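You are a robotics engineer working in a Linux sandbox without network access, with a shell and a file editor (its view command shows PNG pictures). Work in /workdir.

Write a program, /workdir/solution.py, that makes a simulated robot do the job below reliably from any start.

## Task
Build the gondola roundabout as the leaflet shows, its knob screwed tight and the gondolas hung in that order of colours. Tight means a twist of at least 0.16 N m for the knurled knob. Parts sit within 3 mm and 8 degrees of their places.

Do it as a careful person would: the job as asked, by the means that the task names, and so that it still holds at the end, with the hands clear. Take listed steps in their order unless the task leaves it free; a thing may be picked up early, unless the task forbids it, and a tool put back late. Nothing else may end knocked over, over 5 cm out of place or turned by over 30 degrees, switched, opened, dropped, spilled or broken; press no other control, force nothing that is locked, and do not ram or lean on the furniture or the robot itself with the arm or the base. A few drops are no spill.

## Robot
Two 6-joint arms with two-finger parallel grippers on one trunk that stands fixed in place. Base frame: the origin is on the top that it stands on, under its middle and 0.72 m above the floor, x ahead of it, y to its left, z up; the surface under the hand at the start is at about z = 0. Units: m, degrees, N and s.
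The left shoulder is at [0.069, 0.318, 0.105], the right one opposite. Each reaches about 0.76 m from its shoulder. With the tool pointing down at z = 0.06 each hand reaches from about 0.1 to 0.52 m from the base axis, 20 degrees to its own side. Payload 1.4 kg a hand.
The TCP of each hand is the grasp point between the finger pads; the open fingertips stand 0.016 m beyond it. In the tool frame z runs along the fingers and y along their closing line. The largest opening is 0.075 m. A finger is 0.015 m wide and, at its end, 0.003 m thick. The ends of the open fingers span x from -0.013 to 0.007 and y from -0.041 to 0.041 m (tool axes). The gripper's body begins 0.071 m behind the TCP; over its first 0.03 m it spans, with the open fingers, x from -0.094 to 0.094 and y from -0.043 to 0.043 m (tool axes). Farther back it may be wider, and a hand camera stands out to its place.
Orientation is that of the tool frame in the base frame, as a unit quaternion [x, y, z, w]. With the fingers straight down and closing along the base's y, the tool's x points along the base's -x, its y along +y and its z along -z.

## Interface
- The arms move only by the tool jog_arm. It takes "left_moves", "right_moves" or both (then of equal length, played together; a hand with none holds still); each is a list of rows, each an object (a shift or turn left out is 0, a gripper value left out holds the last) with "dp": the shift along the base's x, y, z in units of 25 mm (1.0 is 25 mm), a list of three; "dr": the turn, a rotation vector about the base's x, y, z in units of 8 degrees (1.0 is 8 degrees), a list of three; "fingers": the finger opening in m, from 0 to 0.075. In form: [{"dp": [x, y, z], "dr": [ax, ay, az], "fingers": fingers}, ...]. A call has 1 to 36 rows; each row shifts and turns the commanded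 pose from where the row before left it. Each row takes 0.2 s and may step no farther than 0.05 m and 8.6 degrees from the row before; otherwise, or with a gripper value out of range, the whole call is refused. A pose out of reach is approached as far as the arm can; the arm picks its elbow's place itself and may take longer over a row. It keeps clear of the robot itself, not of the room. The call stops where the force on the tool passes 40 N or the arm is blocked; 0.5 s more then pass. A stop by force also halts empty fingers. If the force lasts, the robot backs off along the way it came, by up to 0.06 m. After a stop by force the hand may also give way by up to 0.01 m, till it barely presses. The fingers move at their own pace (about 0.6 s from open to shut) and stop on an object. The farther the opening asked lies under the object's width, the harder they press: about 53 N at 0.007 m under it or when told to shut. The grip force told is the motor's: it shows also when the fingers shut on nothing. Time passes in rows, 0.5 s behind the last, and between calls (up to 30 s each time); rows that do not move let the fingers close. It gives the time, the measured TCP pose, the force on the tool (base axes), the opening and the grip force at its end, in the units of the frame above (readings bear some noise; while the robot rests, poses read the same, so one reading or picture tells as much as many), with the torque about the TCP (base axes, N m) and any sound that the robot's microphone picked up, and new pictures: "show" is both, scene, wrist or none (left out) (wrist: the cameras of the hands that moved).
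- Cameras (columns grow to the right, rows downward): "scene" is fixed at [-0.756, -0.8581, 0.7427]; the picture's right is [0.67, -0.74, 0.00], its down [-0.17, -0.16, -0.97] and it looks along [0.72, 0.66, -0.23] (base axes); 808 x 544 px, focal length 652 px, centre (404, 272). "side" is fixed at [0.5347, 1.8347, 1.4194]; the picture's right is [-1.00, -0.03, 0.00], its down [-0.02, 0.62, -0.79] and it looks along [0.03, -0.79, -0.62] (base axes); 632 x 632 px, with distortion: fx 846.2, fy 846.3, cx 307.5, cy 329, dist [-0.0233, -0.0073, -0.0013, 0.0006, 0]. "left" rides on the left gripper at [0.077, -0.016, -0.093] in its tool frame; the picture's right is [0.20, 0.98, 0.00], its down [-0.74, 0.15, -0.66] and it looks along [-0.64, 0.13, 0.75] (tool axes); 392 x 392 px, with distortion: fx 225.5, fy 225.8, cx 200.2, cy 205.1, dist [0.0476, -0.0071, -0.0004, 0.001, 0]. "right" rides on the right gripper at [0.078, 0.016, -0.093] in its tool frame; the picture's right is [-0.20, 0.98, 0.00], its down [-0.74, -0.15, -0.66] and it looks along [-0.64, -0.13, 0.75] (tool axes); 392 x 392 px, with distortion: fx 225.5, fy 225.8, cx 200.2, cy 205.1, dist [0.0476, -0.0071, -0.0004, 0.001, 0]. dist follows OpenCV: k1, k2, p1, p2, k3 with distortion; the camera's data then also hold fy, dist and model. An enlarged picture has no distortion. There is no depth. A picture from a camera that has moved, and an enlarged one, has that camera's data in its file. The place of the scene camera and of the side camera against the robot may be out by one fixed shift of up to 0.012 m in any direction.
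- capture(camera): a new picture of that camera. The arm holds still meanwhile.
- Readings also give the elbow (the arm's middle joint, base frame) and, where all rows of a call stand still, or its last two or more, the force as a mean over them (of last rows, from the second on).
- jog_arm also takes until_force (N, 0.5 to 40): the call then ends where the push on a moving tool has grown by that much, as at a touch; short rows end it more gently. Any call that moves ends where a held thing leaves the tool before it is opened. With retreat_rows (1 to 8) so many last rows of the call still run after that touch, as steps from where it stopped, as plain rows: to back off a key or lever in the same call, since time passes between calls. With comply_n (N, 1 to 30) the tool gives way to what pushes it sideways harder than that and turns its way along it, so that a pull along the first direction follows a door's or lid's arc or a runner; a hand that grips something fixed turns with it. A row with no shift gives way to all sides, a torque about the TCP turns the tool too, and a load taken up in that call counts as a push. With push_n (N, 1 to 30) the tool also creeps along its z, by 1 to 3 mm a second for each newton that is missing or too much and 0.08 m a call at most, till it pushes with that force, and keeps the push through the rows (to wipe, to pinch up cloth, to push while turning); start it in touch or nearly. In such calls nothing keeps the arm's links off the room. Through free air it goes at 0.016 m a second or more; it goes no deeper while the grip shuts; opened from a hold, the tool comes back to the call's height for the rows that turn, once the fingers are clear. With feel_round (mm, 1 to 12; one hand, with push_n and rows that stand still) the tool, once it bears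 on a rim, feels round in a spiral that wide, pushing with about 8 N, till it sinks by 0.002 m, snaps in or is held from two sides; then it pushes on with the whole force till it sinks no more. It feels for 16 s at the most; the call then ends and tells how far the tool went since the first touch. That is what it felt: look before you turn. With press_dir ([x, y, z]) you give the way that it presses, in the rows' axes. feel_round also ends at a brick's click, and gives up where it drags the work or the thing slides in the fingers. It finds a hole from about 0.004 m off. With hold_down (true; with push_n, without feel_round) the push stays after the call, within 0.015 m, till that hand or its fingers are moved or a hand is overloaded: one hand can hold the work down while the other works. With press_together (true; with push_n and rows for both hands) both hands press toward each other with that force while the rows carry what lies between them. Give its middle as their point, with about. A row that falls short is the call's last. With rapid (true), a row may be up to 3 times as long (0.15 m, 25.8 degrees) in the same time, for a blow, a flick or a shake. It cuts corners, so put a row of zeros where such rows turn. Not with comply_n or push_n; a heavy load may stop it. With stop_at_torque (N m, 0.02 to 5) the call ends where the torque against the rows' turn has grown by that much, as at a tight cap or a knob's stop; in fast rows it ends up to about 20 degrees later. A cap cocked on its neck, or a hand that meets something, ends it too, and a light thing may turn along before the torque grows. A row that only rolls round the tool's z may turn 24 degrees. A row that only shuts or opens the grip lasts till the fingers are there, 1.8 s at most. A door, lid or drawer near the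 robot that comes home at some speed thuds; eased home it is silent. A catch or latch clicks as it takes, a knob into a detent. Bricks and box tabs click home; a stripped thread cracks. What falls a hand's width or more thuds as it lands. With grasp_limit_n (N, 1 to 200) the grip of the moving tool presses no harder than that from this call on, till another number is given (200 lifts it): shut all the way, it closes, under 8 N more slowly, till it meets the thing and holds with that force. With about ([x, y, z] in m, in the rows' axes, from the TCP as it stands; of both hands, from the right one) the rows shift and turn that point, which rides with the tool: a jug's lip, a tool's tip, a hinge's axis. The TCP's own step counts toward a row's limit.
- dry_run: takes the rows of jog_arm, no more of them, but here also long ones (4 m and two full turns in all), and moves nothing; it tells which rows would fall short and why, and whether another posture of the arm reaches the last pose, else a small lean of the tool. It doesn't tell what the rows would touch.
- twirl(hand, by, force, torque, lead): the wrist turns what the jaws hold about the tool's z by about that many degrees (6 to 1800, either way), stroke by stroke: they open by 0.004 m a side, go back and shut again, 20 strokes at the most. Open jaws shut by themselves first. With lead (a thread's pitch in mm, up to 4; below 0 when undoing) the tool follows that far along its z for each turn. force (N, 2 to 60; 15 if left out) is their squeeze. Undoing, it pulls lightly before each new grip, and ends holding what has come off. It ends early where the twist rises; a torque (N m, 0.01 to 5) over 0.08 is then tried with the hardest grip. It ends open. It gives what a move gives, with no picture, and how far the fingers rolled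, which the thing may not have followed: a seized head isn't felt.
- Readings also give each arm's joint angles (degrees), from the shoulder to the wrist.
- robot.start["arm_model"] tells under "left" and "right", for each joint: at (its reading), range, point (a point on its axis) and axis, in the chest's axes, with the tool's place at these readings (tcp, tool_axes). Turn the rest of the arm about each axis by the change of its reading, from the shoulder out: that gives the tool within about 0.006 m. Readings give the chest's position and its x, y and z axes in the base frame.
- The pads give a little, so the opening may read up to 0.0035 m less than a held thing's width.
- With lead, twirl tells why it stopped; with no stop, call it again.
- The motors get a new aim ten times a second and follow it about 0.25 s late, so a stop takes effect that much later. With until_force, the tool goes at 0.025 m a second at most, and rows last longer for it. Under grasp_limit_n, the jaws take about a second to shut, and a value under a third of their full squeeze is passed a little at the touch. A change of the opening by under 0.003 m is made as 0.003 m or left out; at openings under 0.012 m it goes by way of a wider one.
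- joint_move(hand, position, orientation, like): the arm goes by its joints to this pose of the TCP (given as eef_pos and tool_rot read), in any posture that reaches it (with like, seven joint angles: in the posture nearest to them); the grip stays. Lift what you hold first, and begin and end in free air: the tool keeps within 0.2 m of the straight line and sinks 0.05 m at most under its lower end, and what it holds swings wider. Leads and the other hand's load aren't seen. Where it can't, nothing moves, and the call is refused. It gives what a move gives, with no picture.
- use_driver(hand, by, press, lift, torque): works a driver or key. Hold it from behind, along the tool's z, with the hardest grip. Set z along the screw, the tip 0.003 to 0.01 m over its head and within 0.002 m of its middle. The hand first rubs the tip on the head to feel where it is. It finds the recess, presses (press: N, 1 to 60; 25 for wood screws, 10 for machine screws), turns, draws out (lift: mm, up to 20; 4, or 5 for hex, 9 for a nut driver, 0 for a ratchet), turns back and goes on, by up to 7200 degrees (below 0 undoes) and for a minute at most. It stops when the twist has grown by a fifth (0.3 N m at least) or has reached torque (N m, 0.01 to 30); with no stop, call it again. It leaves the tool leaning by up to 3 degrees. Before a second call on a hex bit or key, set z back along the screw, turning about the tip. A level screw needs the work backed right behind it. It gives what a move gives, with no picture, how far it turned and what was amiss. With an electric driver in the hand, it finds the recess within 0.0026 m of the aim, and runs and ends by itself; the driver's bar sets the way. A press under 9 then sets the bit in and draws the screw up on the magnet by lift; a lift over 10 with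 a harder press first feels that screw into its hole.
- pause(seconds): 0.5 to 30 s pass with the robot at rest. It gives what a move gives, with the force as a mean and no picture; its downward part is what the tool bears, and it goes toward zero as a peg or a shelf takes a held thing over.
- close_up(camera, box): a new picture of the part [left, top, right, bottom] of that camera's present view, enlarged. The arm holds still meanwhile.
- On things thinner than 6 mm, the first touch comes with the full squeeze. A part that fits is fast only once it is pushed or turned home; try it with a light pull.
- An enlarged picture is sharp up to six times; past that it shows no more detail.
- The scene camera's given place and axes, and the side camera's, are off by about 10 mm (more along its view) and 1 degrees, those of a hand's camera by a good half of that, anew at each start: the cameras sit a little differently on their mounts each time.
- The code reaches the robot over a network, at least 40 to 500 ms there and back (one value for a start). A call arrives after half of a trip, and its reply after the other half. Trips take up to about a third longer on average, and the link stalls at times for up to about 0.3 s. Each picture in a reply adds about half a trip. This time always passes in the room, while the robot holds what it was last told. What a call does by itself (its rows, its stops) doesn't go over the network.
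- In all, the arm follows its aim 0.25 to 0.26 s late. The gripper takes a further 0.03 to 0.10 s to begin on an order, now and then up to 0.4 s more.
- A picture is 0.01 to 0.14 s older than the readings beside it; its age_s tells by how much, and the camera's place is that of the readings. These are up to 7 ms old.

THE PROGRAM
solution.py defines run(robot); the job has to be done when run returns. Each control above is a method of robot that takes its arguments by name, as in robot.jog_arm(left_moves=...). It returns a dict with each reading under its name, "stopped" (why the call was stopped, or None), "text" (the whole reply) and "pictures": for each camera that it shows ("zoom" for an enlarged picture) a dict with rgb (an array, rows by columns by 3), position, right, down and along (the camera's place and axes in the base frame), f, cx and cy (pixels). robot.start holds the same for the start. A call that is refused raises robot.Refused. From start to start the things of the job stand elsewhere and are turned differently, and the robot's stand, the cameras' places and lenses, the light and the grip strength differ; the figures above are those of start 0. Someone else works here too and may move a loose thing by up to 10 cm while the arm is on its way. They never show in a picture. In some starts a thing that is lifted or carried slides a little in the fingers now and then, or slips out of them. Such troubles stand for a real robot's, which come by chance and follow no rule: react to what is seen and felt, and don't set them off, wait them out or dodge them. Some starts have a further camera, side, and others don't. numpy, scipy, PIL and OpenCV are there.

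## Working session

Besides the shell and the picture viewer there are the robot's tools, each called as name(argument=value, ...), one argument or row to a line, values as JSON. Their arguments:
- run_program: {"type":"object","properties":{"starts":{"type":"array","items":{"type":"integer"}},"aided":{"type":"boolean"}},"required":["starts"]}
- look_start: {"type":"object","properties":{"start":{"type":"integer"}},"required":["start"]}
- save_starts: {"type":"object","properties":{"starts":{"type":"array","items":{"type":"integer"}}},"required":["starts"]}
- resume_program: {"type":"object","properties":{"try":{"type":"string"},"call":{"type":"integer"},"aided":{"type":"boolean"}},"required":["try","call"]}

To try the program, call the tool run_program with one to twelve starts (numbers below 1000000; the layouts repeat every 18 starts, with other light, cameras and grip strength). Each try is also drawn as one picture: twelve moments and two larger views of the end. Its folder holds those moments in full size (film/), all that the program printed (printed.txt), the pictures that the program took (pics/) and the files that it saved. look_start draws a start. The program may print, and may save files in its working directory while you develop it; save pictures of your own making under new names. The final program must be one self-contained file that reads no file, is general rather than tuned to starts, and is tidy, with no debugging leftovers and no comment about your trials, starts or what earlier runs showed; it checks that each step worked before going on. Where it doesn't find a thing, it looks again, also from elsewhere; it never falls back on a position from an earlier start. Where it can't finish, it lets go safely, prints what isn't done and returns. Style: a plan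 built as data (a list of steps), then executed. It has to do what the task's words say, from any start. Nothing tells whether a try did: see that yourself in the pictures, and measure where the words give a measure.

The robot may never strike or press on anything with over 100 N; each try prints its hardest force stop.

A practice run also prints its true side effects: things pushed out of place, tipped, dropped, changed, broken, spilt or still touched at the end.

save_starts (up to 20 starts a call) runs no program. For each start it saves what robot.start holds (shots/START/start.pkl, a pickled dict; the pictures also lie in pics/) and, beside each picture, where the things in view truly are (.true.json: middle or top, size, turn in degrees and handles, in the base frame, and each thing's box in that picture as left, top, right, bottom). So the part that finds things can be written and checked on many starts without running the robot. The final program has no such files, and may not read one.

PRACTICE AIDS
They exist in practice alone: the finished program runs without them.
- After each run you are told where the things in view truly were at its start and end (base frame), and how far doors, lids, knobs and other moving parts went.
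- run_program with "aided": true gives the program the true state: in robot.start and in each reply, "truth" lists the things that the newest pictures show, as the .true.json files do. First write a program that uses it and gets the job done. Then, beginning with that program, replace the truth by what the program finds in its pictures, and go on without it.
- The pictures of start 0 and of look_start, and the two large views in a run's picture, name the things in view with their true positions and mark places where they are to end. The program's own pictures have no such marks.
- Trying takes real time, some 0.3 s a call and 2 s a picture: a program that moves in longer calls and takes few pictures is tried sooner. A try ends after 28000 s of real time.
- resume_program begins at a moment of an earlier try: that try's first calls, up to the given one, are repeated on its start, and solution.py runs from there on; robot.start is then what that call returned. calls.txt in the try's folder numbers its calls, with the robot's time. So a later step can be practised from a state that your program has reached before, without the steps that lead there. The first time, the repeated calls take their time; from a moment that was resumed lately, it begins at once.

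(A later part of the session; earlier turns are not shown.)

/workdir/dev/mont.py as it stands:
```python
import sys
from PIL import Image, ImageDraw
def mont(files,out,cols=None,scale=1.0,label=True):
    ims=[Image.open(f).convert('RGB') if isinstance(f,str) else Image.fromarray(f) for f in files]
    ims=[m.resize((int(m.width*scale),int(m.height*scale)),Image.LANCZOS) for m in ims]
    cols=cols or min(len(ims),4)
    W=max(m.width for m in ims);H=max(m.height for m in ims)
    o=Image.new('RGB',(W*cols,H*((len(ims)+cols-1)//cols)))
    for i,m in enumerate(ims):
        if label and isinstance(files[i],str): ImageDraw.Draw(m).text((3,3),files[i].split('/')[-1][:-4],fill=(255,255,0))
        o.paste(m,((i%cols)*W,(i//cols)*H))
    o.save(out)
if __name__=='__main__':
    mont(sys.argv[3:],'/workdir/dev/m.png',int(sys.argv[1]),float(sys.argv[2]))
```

```bash
cd /workdir && cat src/e_fitting.py src/f_survey.py dev/lib.py
```

```text
# ---------------------------------------------------------------- finding shapes in pictures

NEUTRAL = 0.25
OPPONENTS = np.array([(16, 34, 6), (40, -60, 20), (20, 40, -60)], np.float32)


def gradients(view):
    """The gradients of lightness and tint along x and y, in units of the picture's grain."""
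    if "gradients" not in view.cache:
        light = cv2.GaussianBlur((view.rgb.astype(np.float32) / 255) ** 2.2, (0, 0), 0.9)
        gain = (cv2.dilate(light, np.ones((7, 7))) + 0.01) ** -0.55
        dx, dy = (cv2.transform(cv2.Scharr(light, -1, *order, scale=1 / 32) * gain, OPPONENTS)
                  for order in ((1, 0), (0, 1)))
        grain = 0.35 + 2 * float(np.percentile(norm(dx[::3, ::3]), 35))
        view.cache["gradients"] = dx / grain, dy / grain
    return view.cache["gradients"]


def edge_strength(across, along):
    """0 to 1, from the gradient's size across an expected edge and along it."""
    excess = np.maximum(across - 1.5 * along, 0)
    return excess ** 2 / (excess ** 2 + 1.0)


def as_evidence(view, likeness):
    """A map from 0 to 1 as hundredths over NEUTRAL; hidden pixels tell nothing."""
    return ((likeness - NEUTRAL) * 100 * view.clear).astype(np.int8)


def edge_maps(view, blur):
    """For eight directions, the evidence of an edge of that direction at or near each pixel."""
    if ("edges", blur) not in view.cache:
        dx, dy = gradients(view)
        maps = []
        for angle in np.arange(8) * math.pi / 8:
            c, s = math.cos(angle), math.sin(angle)
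            across = norm(dx * c + dy * s)
            crest = across >= 1.05 * cv2.GaussianBlur(across, (0, 0), 1.5)
            strength = edge_strength(across, norm(dy * c - dx * s)) * crest
            if blur:
                strength = cv2.dilate(strength, cv2.getStructuringElement(cv2.MORPH_ELLIPSE, (2 * blur + 1,) * 2))
            maps.append(as_evidence(view, cv2.GaussianBlur(strength, (0, 0), 0.5 + 0.6 * blur)))
        view.cache["edges", blur] = maps
    return view.cache["edges", blur]


def colour_map(view, colour):
    """The evidence that each pixel has a colour of COLOURS."""
    if colour not in view.cache:
        hsv = cv2.cvtColor(cv2.GaussianBlur(view.rgb.astype(np.float32) / 255, (0, 0), 0.7), cv2.COLOR_RGB2HSV)
        off = 0.0
        for k, ((low, high), soft) in enumerate(zip(COLOURS[colour], (4.0, 0.07, 0.08))):
            away = hsv[..., k] - (low + high) / 2
            off = off + (np.maximum(np.abs(wrap(away) if k == 0 else away) - (high - low) / 2, 0) / soft) ** 2
        view.cache[colour] = as_evidence(view, np.exp(-off / 2))
    return view.cache[colour]


def eye_in(pose, view):
    return apply(inverse(pose), view.pose[:3, 3])


def hidden(view, points, others):
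    """Which points lie behind the camera or behind one of the other (shape, pose) pairs."""
    eye = view.pose[:3, 3]
    behind = view.depth(points) < 0.02
    for shape, pose in others:
        near = ~behind & (norm(np.cross(unit(points - eye), apply(pose, shape.middle) - eye)) < shape.reach)
        if near.any():
            behind[near] = shape.hides(apply(inverse(pose), points[near]), eye_in(pose, view))
    return behind


def unhidden(view, points, others):
    seen = view.shows(view.project(points), 3)
    seen[seen] = ~hidden(view, points[seen], others)
    return seen


def edge_marks(view, shape, pose, count):
    """Outline points of a shape with their pixels, the normals there, weights and play."""
    points, runs, weights, play = shape.outline(eye_in(pose, view), count)
    pixels = view.project(apply(pose, points))
    along = unit(view.project(apply(pose, points + runs * MM)) - pixels)
    return points, pixels, np.c_[-along[:, 1], along[:, 0]], weights, play


def direction_bins(normals):
    return np.round(np.arctan2(normals[:, 1], normals[:, 0]) / (math.pi / 8)).astype(int) % 8


def slide(view, shape, pose, shifts, others=(), blur=0):
    """How well the shape matches the picture when it is moved by each of these shifts."""
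    middle = apply(pose, shape.middle)
    offsets = view.project(middle + shifts) - view.project(middle)
    span = int(min(np.abs(offsets).max() + 2, 160))
    points, pixels, normals, weights, _ = edge_marks(view, shape, pose, 110)
    skin, colours = shape.skin(eye_in(pose, view), 30)
    edges = edge_maps(view, blur)
    groups = ((points, pixels, [edges[k] for k in direction_bins(normals)], weights),
              (skin, view.project(apply(pose, skin)), [colour_map(view, c) for c in colours], np.ones(len(skin))))
    scores = []
    for points, pixels, images, weights in groups:
        total = np.zeros((2 * span + 1,) * 2, np.float32)
        for k in np.flatnonzero(~hidden(view, apply(pose, points), others)):
            low = pixels[k].round().astype(int) - span
            (u0, v0), (u1, v1) = np.maximum(low, 0), np.minimum(low + len(total), view.size)
            if u0 < u1 and v0 < v1:
                total[v0 - low[1]:v1 - low[1], u0 - low[0]:u1 - low[0]] += (
                    np.float32(weights[k]) * images[k][v0:v1, u0:u1])
        scores.append(NEUTRAL + total / (100 * max(weights.sum(), 1e-6)))
    return sample(scores[0] * (0.25 + 0.75 * scores[1]), offsets + span)


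@dataclass
class Edges:
    """Edges found in one picture: for outline points, a pixel and the normal of the edge there."""
    view: View
    points: np.ndarray
    pixels: np.ndarray
    normals: np.ndarray
    strength: np.ndarray
    weights: np.ndarray
    noise: np.ndarray
    trust: np.ndarray = None

    def misses(self, pose):
        """In units of the expected noise."""
        return ((self.view.project(apply(pose, self.points)) - self.pixels) * self.normals).sum(1) / self.noise

    def weigh(self, pose):
        """Trusts each edge by how well it agrees with this pose."""
        self.trust = 0.5 * np.sqrt(self.weights * self.strength) / (1 + (self.misses(pose) / 1.5) ** 2)
        return self

    def equations(self, pose, centre):
        """Weighted misses, and their slopes with a shift of the shape and a turn about centre."""
        misses = self.misses(pose)
        slopes = np.transpose([self.misses(shift(step) @ pose) - misses for step in np.eye(3) * 1e-5]) / 1e-5
        levers = apply(pose, self.points) - centre
        return np.c_[slopes, np.radians(np.cross(levers, slopes))] * self.trust[:, None], misses * self.trust


def find_edges(view, shape, pose, tolerance, others=(), count=300):
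    """Takes for each outline point the likeliest edge across it, within about tolerance (m)."""
    marks = edge_marks(view, shape, pose, count)
    seen = unhidden(view, apply(pose, marks[0]), others)
    points, pixels, normals, weights, play = (values[seen] for values in marks)
    if not len(points):
        return Edges(view, points, pixels, normals, weights, weights, play)
    noise = np.clip(np.hypot(tolerance, play) * view.focal[0] / view.depth(apply(pose, points)), 0.6, 16)
    steps = np.arange(-int(2.5 * noise.max()) - 2, int(2.5 * noise.max()) + 3)
    lines = pixels[:, None] + steps[:, None] * normals[:, None]
    dx, dy = (sample(g, lines) for g in gradients(view))
    nx, ny = normals[:, 0, None, None], normals[:, 1, None, None]
    across = norm(dx * nx + dy * ny)
    strength = edge_strength(across, norm(dy * nx - dx * ny)) * view.shows(lines)
    before, here, after = across[:, :-2], across[:, 1:-1], across[:, 2:]
    strength = strength[:, 1:-1] * (here > before) * (here >= after)
    best = (strength * here ** 0.3 * np.exp(-0.5 * (steps[1:-1] / (1.5 * noise[:, None])) ** 2)).argmax(1)
    pick = np.arange(len(best)), best
    curve = np.minimum(before[pick] - 2 * here[pick] + after[pick], -1e-6)
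    offset = steps[1:-1][best] + np.clip(0.5 * (before[pick] - after[pick]) / curve, -0.5, 0.5)
    return Edges(view, points, pixels + offset[:, None] * normals, normals, strength[pick], weights, noise)


@dataclass
class Fit:
    pose: np.ndarray
    edges: float       # share of the visible outline that was found
    colour: float      # share of the visible surface that has its colour
    shown: float       # how many whole outlines the pictures show between them
    found: list

    @property
    def score(self):
        return self.edges * (0.25 + 0.75 * self.colour) * min(1.0, self.shown / 0.3)


def fit(views, shape, pose, spread, others=(), prior=None, tolerance=1.2 * MM, count=300, rounds=5):
    """Refines a pose on the edges in these pictures.

    spread tells how far it may be from the prior: along x, y, z (m) and about them (degrees).
    """
    prior = pose if prior is None else prior
    stiffness, middle = 1 / np.array(spread, float) ** 2, shift(shape.middle)
    for width in np.geomspace(tolerance, 0.15 * MM, rounds):
        found = [find_edges(view, shape, pose, width, others, count) for view in views]
        for _ in range(2):
            matrix = np.diag(stiffness)
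            pull = stiffness * np.concatenate(difference(prior @ middle, pose @ middle))
            for edges in found:
                slopes, misses = edges.weigh(pose).equations(pose, apply(pose, shape.middle))
                matrix, pull = matrix + slopes.T @ slopes, pull + slopes.T @ misses
            step = -np.linalg.solve(matrix, pull)
            pose = moved(pose @ middle, step[:3], step[3:]) @ inverse(middle)
    hits = sum((e.weights * e.strength * (np.abs(e.misses(pose)) < 2)).sum() for e in found)
    likeness = []
    for view in views:
        skin, colours = shape.skin(eye_in(pose, view), 40)
        seen = unhidden(view, apply(pose, skin), others)
        pixels = view.project(apply(pose, skin[seen])).round().astype(int)
        likeness += [NEUTRAL + colour_map(view, c)[v, u] / 100 for c, (u, v) in zip(colours[seen], pixels)]
    return Fit(pose, hits / max(sum(e.weights.sum() for e in found), 1.0),
               float(np.mean(likeness)) if likeness else 0.0, sum(len(e.points) for e in found) / count, found)


# ---------------------------------------------------------------- calibration

@dataclass(eq=False)
class Thing:
    name: str
    kind: Kind
    pose: np.ndarray = None

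    @property
    def middle(self):
        return apply(self.pose, self.kind.shape.middle)


ARM_SPREAD = np.array([1.5] * 6 + [8 * MM] * 3 + [3.0] * 3 + [0.3] * 2)
VIEW_SPREAD = np.array([0.7 * MM] * 3 + [0.15] * 3)
RESTING = np.array([0.02, 0.02, 0.2 * MM, 0.1, 0.1, 10.0])


def set_calibration(kin, values):
    kin.calibration = values
    kin.offsets, kin.sag = values[:6], SAG * (1 + np.repeat(values[12:], 3))
    kin.mount = moved(kin.told_mount, values[6:9], values[9:12])


def camera_slopes(view):
    """How the camera shifts and turns with each calibration value."""
    kin, values, columns = view.kin, view.kin.calibration, []
    for step in np.diag(ARM_SPREAD) * 1e-3:
        set_calibration(kin, values + step)
        columns.append(np.concatenate(difference(view.pose, kin.camera(view.q))) / step.sum())
    set_calibration(kin, values)
    return np.transpose(columns)


def calibrate(kins, sightings, rounds):
    """Adjusts the arms' calibration and the things' poses to the (thing, Edges) pairs together."""
    things = list(dict.fromkeys(thing for thing, _ in sightings))
    views = list(dict.fromkeys(edges.view for _, edges in sightings))
    spreads = {**dict.fromkeys(kins, ARM_SPREAD), **dict.fromkeys(views, VIEW_SPREAD),
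               **dict.fromkeys(things, RESTING)}
    spread = np.concatenate(list(spreads.values()))
    columns = dict(zip(spreads, np.split(np.arange(len(spread)), np.cumsum([len(s) for s in spreads.values()]))))
    priors = {thing: thing.pose for thing in things}
    for _ in range(rounds):
        now = np.zeros(len(spread))
        for kin in kins:
            now[columns[kin]] = kin.calibration
        for thing in things:
            now[columns[thing]] = np.concatenate(difference(priors[thing], thing.pose))
        matrix, pull = np.diag(spread ** -2.0), now / spread ** 2
        for view in views:
            view.place()
        by_arm = {view: camera_slopes(view) for view in views}
        for thing, edges in sightings:
            view = edges.view
            own, misses = edges.equations(thing.pose, thing.pose[:3, 3])
            camera = -edges.equations(thing.pose, view.pose[:3, 3])[0]
            slopes = np.c_[own, camera, camera @ by_arm[view]]
            used = np.r_[columns[thing], columns[view], columns[view.kin]]
            matrix[np.ix_(used, used)] += slopes.T @ slopes
            pull[used] += slopes.T @ misses
        step = -np.linalg.solve(matrix, pull)
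        for kin in kins:
            set_calibration(kin, kin.calibration + step[columns[kin]])
        for thing in things:
            thing.pose = moved(thing.pose, *step[columns[thing]].reshape(2, 3))
        for view in views:
            view.pose = moved(view.kin.camera(view.q), *step[columns[view]].reshape(2, 3))


# ---------------------------------------------------------------- finding things on the table

CELL = 4 * MM
TABLE_GRID = np.stack(np.meshgrid(np.arange(-0.2, 0.75, CELL), np.arange(-0.7, 0.95, CELL), 0.0,
                                  indexing="ij"), -1)[:, :, 0]


def colour_on_table(views, colour, heights):
    """For each cell of TABLE_GRID, the mean evidence of a colour at that height."""
    points = TABLE_GRID + UP * np.asarray(heights)[..., None]
    total, count = np.zeros(points.shape[:2]), np.full(points.shape[:2], 0.3)
    for view in views:
        rays = points - view.pose[:3, 3]
        near = (norm(rays) < 0.65) & (view.depth(points) > 0.6 * norm(rays))
        if near.any():
            pixels = view.project(points[near])
            shown = view.shows(pixels)
            total[near] += shown * sample(colour_map(view, colour).astype(np.float32) / 100 + NEUTRAL, pixels)
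            count[near] += shown
    return total / count


def blobs(heat, radius, count):
    """The places of the strongest spots of about this radius in a map over TABLE_GRID."""
    size = radius / CELL
    spots = cv2.GaussianBlur(heat, (0, 0), 0.6 * size) - 0.9 * cv2.GaussianBlur(heat, (0, 0), 1.5 * size)
    peaks = (spots == ndimage.maximum_filter(spots, int(1.5 * size) | 1)) & (spots > max(0.02, 0.2 * spots.max()))
    return TABLE_GRID[peaks][np.argsort(-spots[peaks])[:count]]


def level_shifts(radius, step):
    steps = np.arange(-radius, radius + step / 2, step)
    shifts = np.array(list(itertools.product(steps, steps, [0.0])))
    return shifts[norm(shifts) <= radius]


def best_views(views, centre, radius, count):
    """The pictures that show most of this ball, and show it largest."""
    rim = centre + np.r_[np.eye(3), -np.eye(3), np.zeros((1, 3))] * radius
    worth = [((view.shows(view.project(rim)) & (view.depth(rim) > 0.03)).mean() - 0.5) * view.focal[0]
             / norm(centre - view.pose[:3, 3]) for view in views]
    return [views[k] for k in np.argsort(worth)[::-1][:count] if worth[k] > 0]


def locate_base(views, level):
    """Finds the base in pictures whose cameras are known only roughly: its pose and its edges."""
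    shape, shifts = KINDS["base"].shape, level_shifts(0.06, 2.5 * MM)
    loose = (0.03, 0.03, 0.015, 3, 3, 5)

    def fit_alone(view, poses):
        scores = np.array([slide(view, shape, pose, shifts, blur=2) for pose in poses])
        which, where = np.unravel_index(scores.argmax(), scores.shape)
        return fit([view], shape, shift(shifts[where]) @ poses[which], loose, tolerance=5 * MM, rounds=7)

    def ring_colours(view, pose):
        rim = np.array([heading(a) * 8.5 for a in range(0, 360, 45)])
        return sum(sample(colour_map(view, colour).astype(np.float32), view.project(
            apply(pose, (rim + (x * SOCKET_OFFSET, y * SOCKET_OFFSET, PLATE_TOP)) * MM))).mean()
            for x, y, colour in SOCKETS.values())

    best = []
    for place in blobs(colour_on_table(views, "white", level + PLATE_TOP * MM), 0.1, 4) + UP * level:
        fits = [fit_alone(view, [upright(place, yaw) for yaw in range(-45, 45, 6)])
                for view in best_views(views, place, 0.07, 3)]
        best = max(best, fits, key=lambda group: sum(f.score for f in group))
    if not best or max(f.score for f in best) < 0.5:
        raise Trouble("the base was not found")
    clearest = max(best, key=lambda f: f.score)
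    pose = max((clearest.pose @ turn(2, yaw) for yaw in range(0, 360, 90)),
               key=lambda turned: ring_colours(clearest.found[0].view, turned))
    pose = upright([*np.median([f.pose[:2, 3] for f in best], 0), level], bearing(pose[:3, 0]))
    fits = [fit_alone(view, [pose @ turn(2, yaw) for yaw in range(-8, 9, 4)])
            for view in best_views(views, pose[:3, 3], 0.05, 16)]
    return pose, [f.found[0] for f in fits if f.score > 0.5 and f.shown > 0.4]


import glob,pickle,sys,os,json,time
os.environ.setdefault('OPENBLAS_NUM_THREADS','1')
sys.path.insert(0,'/workdir/dev')
for _f in sorted(glob.glob('/workdir/src/*.py')): exec(compile(open(_f).read(),_f,'exec'),globals())
np.set_printoptions(precision=3,suppress=True,linewidth=200)
from mont import mont
def load_survey(run):
    s=int(run.split('start')[-1]); st=pickle.load(open(f'/workdir/shots/{s}/start.pkl','rb'))
    kins={h:Kinematics(h,st) for h in ('left','right')}
    D=[pickle.load(open(f,'rb')) for f in sorted(glob.glob(run+'/c[lr]*.pkl'))]
    for h,k in kins.items():
        Ms=[inverse(pose_of(d[h+'_eef_pos'],Rotation.from_quat(d[h+'_tool_rot']).as_rotvec(degrees=True)))@camera_pose(d['pic']) for d in D if d['cam']==h]
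        k.told_mount=moved(k.told_mount,*np.median([difference(k.told_mount,m) for m in Ms],0));set_calibration(k,np.zeros(14))
    V=[View(d['pic'],kins[d['cam']],d[d['cam']+'_opening']) for d in D]
    for v in V: v.hide_own_gripper(.012)
    T={}
    for d in D:
        for t in d['truth'] or []: T[(t['name'],tuple(np.round(t['centre'],2)))]=t
    return kins,V,list(T.values())
def draw(v,items,S=2,n=500):
    im=cv2.resize(v.rgb,None,fx=S,fy=S,interpolation=cv2.INTER_CUBIC)
    for sh,pose in items:
        m=edge_marks(v,sh,pose,n)
        for p in m[1][v.shows(m[1])&(v.depth(apply(pose,m[0]))>.02)]:
            u,w=((p+.5)*S-.5).round().astype(int);im[w,u]=(0,255,255)
    return im
def basecal(s):
    kins,V,T=load_survey(f'/workdir/runs/008_start{s}')
    pose,found=locate_base(V,.009);base=Thing('base',KINDS['base'],pose)
    calibrate(list(kins.values()),[(base,e) for e in found],4)
    for tol in (.003,.001,.0002):
        S=[(base,find_edges(v,base.kind.shape,base.pose,tol,count=500).weigh(base.pose)) for v in V];S=[x for x in S if len(x[1].points)>50]
        calibrate(list(kins.values()),S,2)
    return kins,V,T,base
def ortho(V,frame,z=0,xr=(-.35,.45),yr=(-.85,.7),res=.001):
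    G=np.stack(np.meshgrid(np.arange(xr[1],xr[0],-res),np.arange(yr[1],yr[0],-res),z,indexing='ij'),-1)[:,:,0];X=apply(frame,G)
    best=np.zeros(X.shape[:2]);im=np.zeros(X.shape,np.uint8)
    for v in V:
        p=v.project(X);r=X-v.pose[:3,3];w=v.shows(p)*(v.depth(X)>.6*norm(r))*(-unit(r)[...,2]);m=w>best;im[m]=sample(v.rgb,p)[m];best=np.maximum(best,w)
    for x in np.arange(-.3,.45,.1):
        u=int(round((xr[1]-x)/res));im[u,::4]=255;cv2.putText(im,'%.1f'%x,(0,u),0,.4,(255,255,0))
    for y in np.arange(-.8,.7,.1):
        u=int(round((yr[1]-y)/res));im[::4,u]=255;cv2.putText(im,'%.1f'%y,(u,10),0,.4,(255,255,0))
    return im
```

View /workdir/start0/pics/000_side.png

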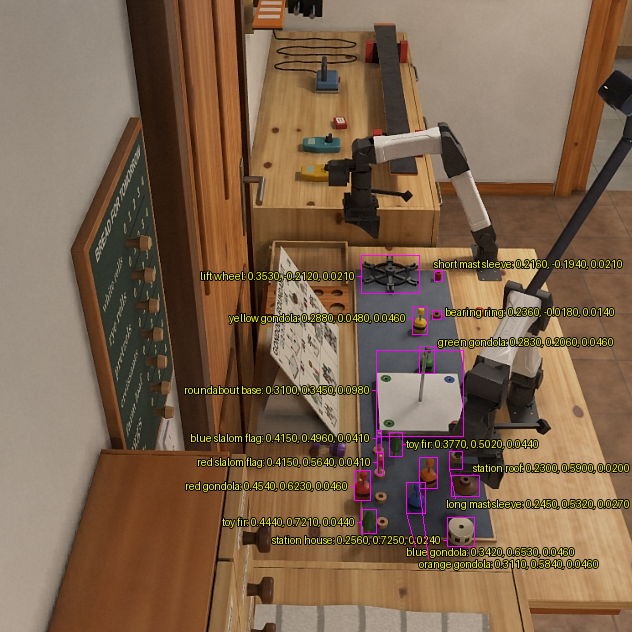

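View /workdir/start0/pics/000_scene.png

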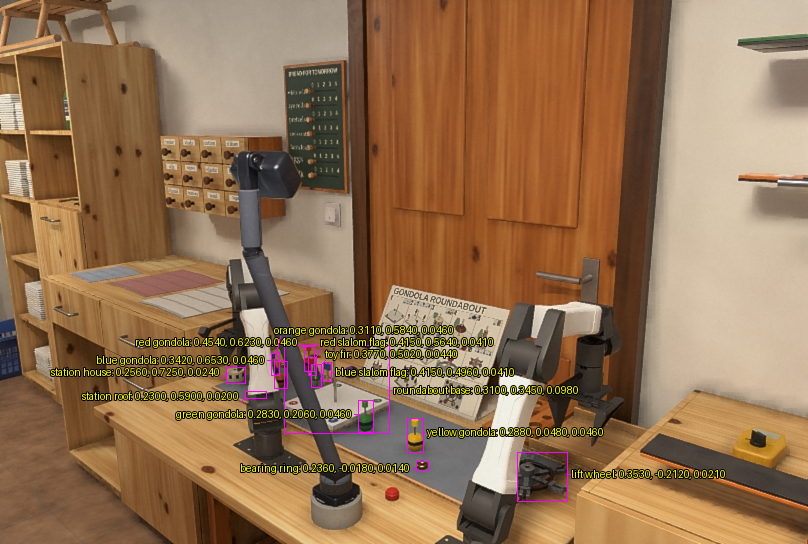

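```bash
cd /workdir && cat dev/x1.py dev/x2.py dev/keys.py dev/mont.py dev/dimfit.py dev/t6.py; ls runs/009_start0 runs/008_start0 runs; cat shots/0/pics/000_side.true.json | head -80
```

```text
import pickle,sys,time
def run(robot):
    sys.stdout=open('log.txt','w')
    try: print(len(pickle.load(open('/workdir/shots/0/start.pkl','rb'))),'can read')
    except Exception as e: print('cannot read',e)
    import os;print(os.getcwd(),os.cpu_count())
    S=int(np.argmin(norm(np.array(KEYS)-np.r_[robot.start['left_eef_pos'],robot.start['right_eef_pos']])))
    a='left';K=Kinematics(a,robot.start);st={'cmd':pose_of(robot.start[a+'_eef_pos'],Rotation.from_quat(robot.start[a+'_tool_rot']).as_rotvec(degrees=True))};L=[]
    def play(qs,tag,**k):
        rows=[]
        for q in qs:
            P=K.flange(q);dp,dr=difference(st["cmd"],P);st["cmd"]=P;n=int(max(norm(dp)/.049,norm(dr)/8.5))+1;rows+=[{"dp":(dp/.025/n).tolist(),"dr":(dr/8/n).tolist()}]*n
        for i in range(0,len(rows),36): r=robot.jog_arm(left_moves=rows[i:i+36],**k)
        L.append((tag,np.array(qs[-1]),{k:v for k,v in r.items() if k.startswith(a) or k=='time_s'}));return K.joints_of(r[a+'_joint angles'])
    def wait(t,tag):
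        r=robot.pause(seconds=t);L.append((tag,L[-1][1],{k:v for k,v in r.items() if k.startswith(a) or k=='time_s'}))
    def go(q):
        q0=K.flange_joints(st['cmd']);n=int(np.abs(q-q0).sum()/5)+2;return play(list(np.linspace(q0,q,n)[1:]),'go')
    q=K.flange_joints(st['cmd']);go(np.array([q[0],0,62,80,0,q[5]]))
    Q=K.flange_joints(shift(K.foot*[1,1,0]+heading(40)*.26+UP*.22)@pointing(40,28));go(Q)
    rng=np.random.default_rng(S);B=np.array([.35,.7,-.95,1.05,-.6,.7])
    if S==0:
        for j in (0,1,2,3,4):
            for v in np.r_[np.arange(1,17),np.arange(15,-17,-1)]*.13*B[j]: play([Q+np.eye(6)[j]*v],('stair',j,v))
            play([Q+np.eye(6)[j]*B[j]],'c');play([Q],'c')
    if S==1:
        for hold,n in ((1,14),(2,10)):
            for i in range(25):
                q=Q+rng.normal(0,.5,6);play([q+B*amp*(-1)**k for k,amp in enumerate(np.linspace(1.6,.6,n)) for _ in range(hold)]+[q],('dither',hold))
    if S==2:
        for rep in range(2):
          for amp in (1.,1.2,1.4,1.7,2.,2.5):
            for s in (1,1,1,1,-1,-1,-1,-1):
                for sel in ([1,0,0,1,0,0],[0,1,0,0,1,0],[0,0,1,0,0,1]) if rep==0 else ([1]*6,):
                    m=K.joints_of(L[-1][2][a+'_joint angles']);play([m+s*amp*B*sel,m],('pulse',amp*s,sel))
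    if S==3:
        for i in range(14):
            q=Q+rng.normal(0,2,6);m=play([q],('move',i%2))
            if i%2: play([m],'relax')
            for t in (.5,.5,1,2,4): wait(t,('wait',t))
            for k in range(3): play([L[-1][1]],'still')
    pickle.dump(L,open('x.pkl','wb'));sys.stdout.flush()
import pickle,sys,time
def run(robot):
    sys.stdout=open('log.txt','w')
    try: print(len(pickle.load(open('/workdir/shots/0/start.pkl','rb'))),'can read')
    except Exception as e: print('cannot read',e)
    import os;print(os.getcwd(),os.cpu_count())
    S=int(np.argmin(norm(np.array(KEYS)-np.r_[robot.start['left_eef_pos'],robot.start['right_eef_pos']])))
    a='left';K=Kinematics(a,robot.start);st={'cmd':pose_of(robot.start[a+'_eef_pos'],Rotation.from_quat(robot.start[a+'_tool_rot']).as_rotvec(degrees=True))};L=[]
    def play(qs,tag,**k):
        rows=[]
        for q in qs:
            P=K.flange(q);dp,dr=difference(st["cmd"],P);st["cmd"]=P;n=int(max(norm(dp)/.049,norm(dr)/8.5))+1;rows+=[{"dp":(dp/.025/n).tolist(),"dr":(dr/8/n).tolist()}]*n
        for i in range(0,len(rows),36): r=robot.jog_arm(left_moves=rows[i:i+36],**k)
        L.append((tag,np.array(qs[-1]),{k:v for k,v in r.items() if k.startswith(a) or k=='time_s'}));return K.joints_of(r[a+'_joint angles'])
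    def wait(t,tag):
        r=robot.pause(seconds=t);L.append((tag,L[-1][1],{k:v for k,v in r.items() if k.startswith(a) or k=='time_s'}))
    def go(q):
        q0=K.flange_joints(st['cmd']);n=int(np.abs(q-q0).sum()/5)+2;return play(list(np.linspace(q0,q,n)[1:]),'go')
    q=K.flange_joints(st['cmd']);go(np.array([q[0],0,62,80,0,q[5]]))
    Q=np.array([10.1,-21.9,98,72.2,-4.5,9.4]);go(np.array([10,-20,75,75,0,9.]))
    P=K.flange(Q);r=robot.joint_move(hand=a,position=P[:3,3].tolist(),orientation=Rotation.from_matrix(P[:3,:3]).as_quat().tolist());st['cmd']=P;print(r['text'])
    rng=np.random.default_rng(S);B=np.array([.35,.7,.95,1.05,.6,.7])
    def pic():
        r=robot.close_up(camera=a,box=[170,60,236,126]);L[-1][2]['pic']=r['pictures']['zoom']
    m=play([Q]*3,'c');pic()
    for j in (4,0,1):
        for v in np.arange(1,15)*.17*B[j]*(-1 if j==1 else 1): m=play([Q+np.eye(6)[j]*v]*2,('stair',j,v));pic()
        Q=m
    for i in range(36):
        sel=np.eye(6)[[0,4,3,1,2,0][i%6]]*(-1)**(i//12)*(3 if i%6==5 else 1.6)
        m=play([m+B*sel,m,m],('pulse',sel));pic()
    r=robot.jog_arm(left_moves=[{'dp':[0,0,1.5]}]*8);print(r['text']);print([k for k in r])
    pickle.dump(L,open('x.pkl','wb'));sys.stdout.flush()
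KEYS=[[0.1867, 0.6298, 0.1095, 0.3981, -0.295, 0.1215], [0.1909, 0.6283, 0.1094, 0.3973, -0.2949, 0.1217], [0.2232, 0.5058, 0.1131, 0.397, -0.2942, 0.1214], [0.1884, 0.6274, 0.114, 0.3982, -0.2941, 0.1212], [0.2174, 0.51, 0.1141, 0.3979, -0.2947, 0.1213], [0.3967, 0.294, 0.1181, 0.3977, -0.2943, 0.1246], [0.1867, 0.63, 0.1084, 0.3981, -0.2946, 0.1216], [0.2156, 0.5109, 0.117, 0.3973, -0.2945, 0.1243], [0.2032, 0.6243, 0.1093, 0.3966, -0.2953, 0.1221], [0.1864, 0.6299, 0.1091, 0.398, -0.2948, 0.1217], [0.397, 0.2939, 0.1139, 0.3975, -0.2949, 0.1217], [0.2138, 0.6195, 0.1076, 0.3981, -0.2941, 0.1209], [0.3969, 0.294, 0.1141, 0.3972, -0.2943, 0.122], [0.3974, 0.2943, 0.1135, 0.398, -0.2946, 0.1211], [0.233, 0.6114, 0.1069, 0.3983, -0.2942, 0.1213], [0.2016, 0.5197, 0.1135, 0.3974, -0.2944, 0.1214], [0.185, 0.6274, 0.0989, 0.3978, -0.295, 0.121], [0.186, 0.6296, 0.1078, 0.3979, -0.2944, 0.1213]]
import sys
from PIL import Image, ImageDraw
def mont(files,out,cols=None,scale=1.0,label=True):
    ims=[Image.open(f).convert('RGB') if isinstance(f,str) else Image.fromarray(f) for f in files]
    ims=[m.resize((int(m.width*scale),int(m.height*scale)),Image.LANCZOS) for m in ims]
    cols=cols or min(len(ims),4)
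    W=max(m.width for m in ims);H=max(m.height for m in ims)
    o=Image.new('RGB',(W*cols,H*((len(ims)+cols-1)//cols)))
    for i,m in enumerate(ims):
        if label and isinstance(files[i],str): ImageDraw.Draw(m).text((3,3),files[i].split('/')[-1][:-4],fill=(255,255,0))
        o.paste(m,((i%cols)*W,(i//cols)*H))
    o.save(out)
if __name__=='__main__':
    mont(sys.argv[3:],'/workdir/dev/m.png',int(sys.argv[1]),float(sys.argv[2]))
from lib import *
def dimfit(f,p0,items,spread,iters=6,count=600,tol0=.001,others=None):
    """items: list of [views, pose]; f(p)->Shape"""
    p0=np.array(p0,float);p=p0.copy();pri=[P for _,P in items];spread=np.array(spread,float);n=len(p)
    for it in range(iters):
        sh=f(p);C=sh.corners.reshape(-1,3);D=[(f(p+e*.05).corners.reshape(-1,3)-C)/.05 for e in np.eye(n)]
        H=np.eye(n)*.1;g=.1*(p-p0);keep=[];res=[]
        from scipy.spatial import cKDTree
        tr=cKDTree(C);IA=tr.query(sh.edges[:,0])[1];IB=tr.query(sh.edges[:,1])[1];run=sh.edges[:,1]-sh.edges[:,0]
        for k,(vs,P) in enumerate(items):
            A=[];b=[]
            for v in vs:
                e=find_edges(v,sh,P,max(.00015,tol0*.6**it),others[k] if others else (),count=count)
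                if not len(e.points): continue
                e.weigh(P);X=e.points;J,m=e.equations(P,P[:3,3]);res.append((e.misses(P)*e.noise)[e.strength>.7])
                t=np.clip(((X[:,None]-sh.edges[:,0])*run).sum(2)/(run**2).sum(1),0,1);i=norm(X[:,None]-sh.edges[:,0]-t[...,None]*run).argmin(1);t=t[np.arange(len(i)),i][:,None]
                Jp=np.array([(((d[IA[i]]*(1-t)+d[IB[i]]*t)@P[:3,:3].T)*J[:,:3]).sum(1) for d in D]).T
                A.append(np.c_[Jp,J]);b.append(m)
            if not A: keep.append(None);continue
            A=np.vstack(A);b=np.concatenate(b);M=A.T@A;r=A.T@b;M[n:,n:]+=np.diag(spread**-2);r[n:]+=np.concatenate(difference(pri[k],P))/spread**2
            Mi=np.linalg.inv(M[n:,n:]);H+=M[:n,:n]-M[:n,n:]@Mi@M[n:,:n];g+=r[:n]-M[:n,n:]@Mi@r[n:];keep.append((Mi,M[n:,:n],r[n:]))
        d=-np.linalg.solve(H,g);p+=d
        for item,kp in zip(items,keep):
            if kp: s=-kp[0]@(kp[2]+kp[1]@d);item[1]=moved(item[1],s[:3],s[3:])
    print('p',p.round(2).tolist(),'sd',np.sqrt(np.diag(np.linalg.inv(H))).round(2).tolist(),'res px',np.median(np.abs(np.concatenate(res))).round(2),len(items))
    return p
from dimfit import *
items=[]
for s in range(9):
    kins,V,T=load_survey(f'/workdir/runs/008_start{s}')
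    pose,found=locate_base(V,.009);base=Thing('base',KINDS['base'],pose)
    calibrate(list(kins.values()),[(base,e) for e in found],4)
    for e in found:
        items.append([[e.view],fit([e.view],base.kind.shape,base.pose,(.02,.02,.02,3,3,3),tolerance=.003).pose]);e.view.cache={}
def f(p):
    top=p[0]+p[7]
    faces = block((-100, 100), (-p[8], p[8]), (0, p[0]), "white")
    faces += lathe([(p[6], p[0]), (p[6], p[1] - 1), (3, p[1]), (0, p[1])], "steel", sides=16)
    for x, y, colour in SOCKETS.values():
        faces += lathe([(p[4], top), (p[5], top)], colour, (x * p[2], y * p[3]), sides=20)
    return Shape(faces)
p=dimfit(f,[20,178,78,78,13,4.6,4,.2,100],items,(.02,.02,.02,3,3,3),count=900,tol0=.0007,iters=8)
mont([draw(v[0],[(f(p),P)],1.5,900) for v,P in items[::9][:6]],'/workdir/dev/m.png',3)
kins,V,T=load_survey(f'/workdir/runs/008_start0');pose,found=locate_base(V,.009);base=Thing('base',KINDS['base'],pose);calibrate(list(kins.values()),[(base,e) for e in found],4)
d=pickle.load(open(f'/workdir/runs/009_start0/hole.pkl','rb'));v=View(d['pic'],kins['left']);sh=level_shifts(.03,.0005)
P=shift(sh[slide(v,base.kind.shape,base.pose,sh,blur=4).argmax()])@base.pose
P=shift(v.on_level([[193,207]],.029)[0]-apply(base.pose,[.078,-.078,.02]))@base.pose
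g=lambda p:Shape(block((40,100),(-100,-40),(19,20),'w')+lathe([(p[0],20.2),(p[1],20.2)],'g',(78,-78))+lathe([(p[2],20),(p[2],20-p[3]),(0,20-p[3])],'w',(78,-78)))
it=[[[v],P]];p=dimfit(g,[13,5.2,4.6,12],it,(.02,.02,.02,.5,.5,3),count=900,tol0=.0005)
z=[x for x in V if x.kin.side=='right'][4];u=z.project(apply(base.pose,[.06,-.1,.01])).astype(int)
mont([draw(v,[(g(p),it[0][1])],2,900),cv2.resize(z.rgb[max(0,u[1]-30):u[1]+30,u[0]-30:u[0]+30],None,fx=12,fy=12,interpolation=cv2.INTER_CUBIC)],'/workdir/dev/m.png',2)
runs:
002_start0
003_start0
004_start0
005_start12
005_start7
006_start12
006_start7
007_start0
008_start0
008_start1
008_start2
008_start3
008_start4
008_start5
008_start6
008_start7
008_start8
009_start0
009_start2
009_start4
010_start0
010_start1
010_start2
010_start3
011_start1
011_start2
011_start3
012_start0

runs/008_start0:
cal.pkl
calls.txt
cl00.pkl
cl00.png
cl01.pkl
cl01.png
cl02.pkl
cl02.png
cl03.pkl
cl03.png
cl04.pkl
cl04.png
cl05.pkl
cl05.png
cl06.pkl
cl06.png
cl07.pkl
cl07.png
cl08.pkl
cl08.png
cl09.pkl
cl09.png
cl10.pkl
cl10.png
cl11.pkl
cl11.png
cr00.pkl
cr00.png
cr01.pkl
cr01.png
cr02.pkl
cr02.png
cr03.pkl
cr03.png
cr04.pkl
cr04.png
cr05.pkl
cr05.png
cr06.pkl
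cr06.png
cr07.pkl
cr07.png
cr08.pkl
cr08.png
cr09.pkl
cr09.png
cr10.pkl
cr10.png
cr11.pkl
cr11.png
film
film.png
fl.pkl
fl.png
fl0.pkl
fl0.png
fl1.pkl
fl1.png
fl2.pkl
fl2.png
fr.pkl
fr.png
fr0.pkl
fr0.png
fr1.pkl
fr1.png
fr2.pkl
fr2.png
leaf.pkl
leaf.png
log.txt
pics
printed.txt
solution.py

runs/009_start0:
calls.txt
film
film.png
fir_c.pkl
fir_c.png
fir_c_f.pkl
fir_c_f.png
flag_c.pkl
flag_c.png
flag_c_f.pkl
flag_c_f.png
fork_a.pkl
fork_a.png
fork_a_f.pkl
fork_a_f.png
fork_b.pkl
fork_b.png
fork_b_f.pkl
fork_b_f.png
gondola_a.pkl
gondola_a.png
gondola_a_f.pkl
gondola_a_f.png
gondola_b.pkl
gondola_b.png
gondola_b_f.pkl
gondola_b_f.png
hole.pkl
hole.png
hole_f.pkl
hole_f.png
house_c.pkl
house_c.png
house_c_f.pkl
house_c_f.png
knob_a.pkl
knob_a.png
knob_a_f.pkl
knob_a_f.png
knob_b.pkl
knob_b.png
knob_b_f.pkl
knob_b_f.png
log.txt
mast.pkl
mast.png
mast_f.pkl
mast_f.png
pics
printed.txt
ring_a.pkl
ring_a.png
ring_a_f.pkl
ring_a_f.png
ring_b.pkl
ring_b.png
ring_b_f.pkl
ring_b_f.png
roof_c.pkl
roof_c.png
roof_c_f.pkl
roof_c_f.png
sleeve_a.pkl
sleeve_a.png
sleeve_a_f.pkl
sleeve_a_f.png
sleeve_b.pkl
sleeve_b.png
sleeve_b_f.pkl
sleeve_b_f.png
sleeve_c.pkl
sleeve_c.png
sleeve_c_f.pkl
sleeve_c_f.png
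solution.py
wheel_a.pkl
wheel_a.png
wheel_a_f.pkl
wheel_a_f.png
wheel_b.pkl
wheel_b.png
wheel_b_f.pkl
wheel_b_f.png
{"time_s": 0.0, "things": [{"name": "roundabout base", "centre": [0.31, 0.345, 0.098], "size": [0.2, 0.2, 0.178], "yaw": -90.0, "tilt": 0, "foot_top_z": [0.009, 0.187], "box": [376, 350, 463, 436]}, {"name": "toy fir", "centre": [0.444, 0.721, 0.044], "size": [0.03, 0.03, 0.069], "yaw": 26.0, "tilt": 0, "foot_top_z": [0.009, 0.078], "box": [361, 509, 376, 533]}, {"name": "toy fir", "centre": [0.377, 0.502, 0.044], "size": [0.03, 0.03, 0.069], "yaw": -14.0, "tilt": 0, "foot_top_z": [0.009, 0.078], "box": [389, 432, 402, 456]}, {"name": "red slalom flag", "centre": [0.415, 0.564, 0.041], "size": [0.026, 0.009, 0.064], "yaw": -90.0, "tilt": 0, "foot_top_z": [0.009, 0.073], "box": [377, 452, 383, 474]}, {"name": "blue slalom flag", "centre": [0.415, 0.496, 0.041], "size": [0.026, 0.009, 0.064], "yaw": -90.0, "tilt": 0, "foot_top_z": [0.009, 0.073], "box": [376, 430, 381, 452]}, {"name": "station house", "centre": [0.256, 0.725, 0.024], "size": [0.052, 0.049, 0.03], "yaw": 24.0, "tilt": 0, "foot_top_z": [0.009, 0.039], "box": [447, 517, 474, 546]}, {"name": "station roof", "centre": [0.23, 0.59, 0.02], "size": [0.058, 0.055, 0.022], "yaw": -90.0, "tilt": 0, "foot_top_z": [0.009, 0.031], "box": [451, 475, 479, 496]}, {"name": "long mast sleeve", "centre": [0.245, 0.532, 0.027], "size": [0.024, 0.023, 0.036], "yaw": -157.0, "tilt": 0, "foot_top_z": [0.009, 0.045], "box": [449, 451, 462, 469]}, {"name": "short mast sleeve", "centre": [0.216, -0.194, 0.021], "size": [0.02, 0.019, 0.024], "yaw": 81.0, "tilt": 0, "foot_top_z": [0.009, 0.033], "box": [434, 271, 442, 281]}, {"name": "bearing ring", "centre": [0.236, -0.018, 0.014], "size": [0.026, 0.025, 0.009], "yaw":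 102.0, "tilt": 0, "foot_top_z": [0.009, 0.018], "box": [432, 310, 441, 319]}, {"name": "lift wheel", "centre": [0.353, -0.212, 0.021], "size": [0.182, 0.166, 0.024], "yaw": 88.0, "tilt": 0, "foot_top_z": [0.009, 0.033], "box": [361, 255, 419, 293]}, {"name": "red gondola", "centre": [0.454, 0.623, 0.046], "size": [0.034, 0.034, 0.074], "yaw": 91.0, "tilt": 0, "foot_top_z": [0.009, 0.083], "box": [354, 470, 370, 500]}, {"name": "yellow gondola", "centre": [0.288, 0.048, 0.046], "size": [0.034, 0.034, 0.074], "yaw": -111.0, "tilt": 0, "foot_top_z": [0.009, 0.083], "box": [412, 307, 427, 334]}, {"name": "blue gondola", "centre": [0.342, 0.653, 0.046], "size": [0.034, 0.034, 0.074], "yaw": -29.0, "tilt": 0, "foot_top_z": [0.009, 0.083], "box": [406, 482, 425, 513]}, {"name": "green gondola", "centre": [0.283, 0.206, 0.046], "size": [0.034, 0.034, 0.074], "yaw": 71.0, "tilt": 0, "foot_top_z": [0.009, 0.083], "box": [419, 346, 434, 373]}, {"name": "orange gondola", "centre": [0.311, 0.584, 0.046], "size": [0.034, 0.034, 0.074], "yaw": 113.0, "tilt": 0, "foot_top_z": [0.009, 0.083], "box": [419, 457, 437, 488]}]}
```

```bash
cd /workdir && R=runs/009_start0; python3 dev/mont.py 5 0.8 $R/fir_c.png $R/flag_c.png $R/fork_a.png $R/fork_b.png $R/gondola_a.png $R/gondola_b.png $R/hole.png $R/house_c.png $R/knob_a.png $R/knob_b.png $R/mast.png $R/ring_a.png $R/roof_c.png $R/sleeve_a.png $R/wheel_a.png runs/008_start0/fl0.png runs/008_start0/fl1.png runs/008_start0/fl2.png runs/008_start0/fl.png runs/008_start0/leaf.png
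```

```text
(no output)
```

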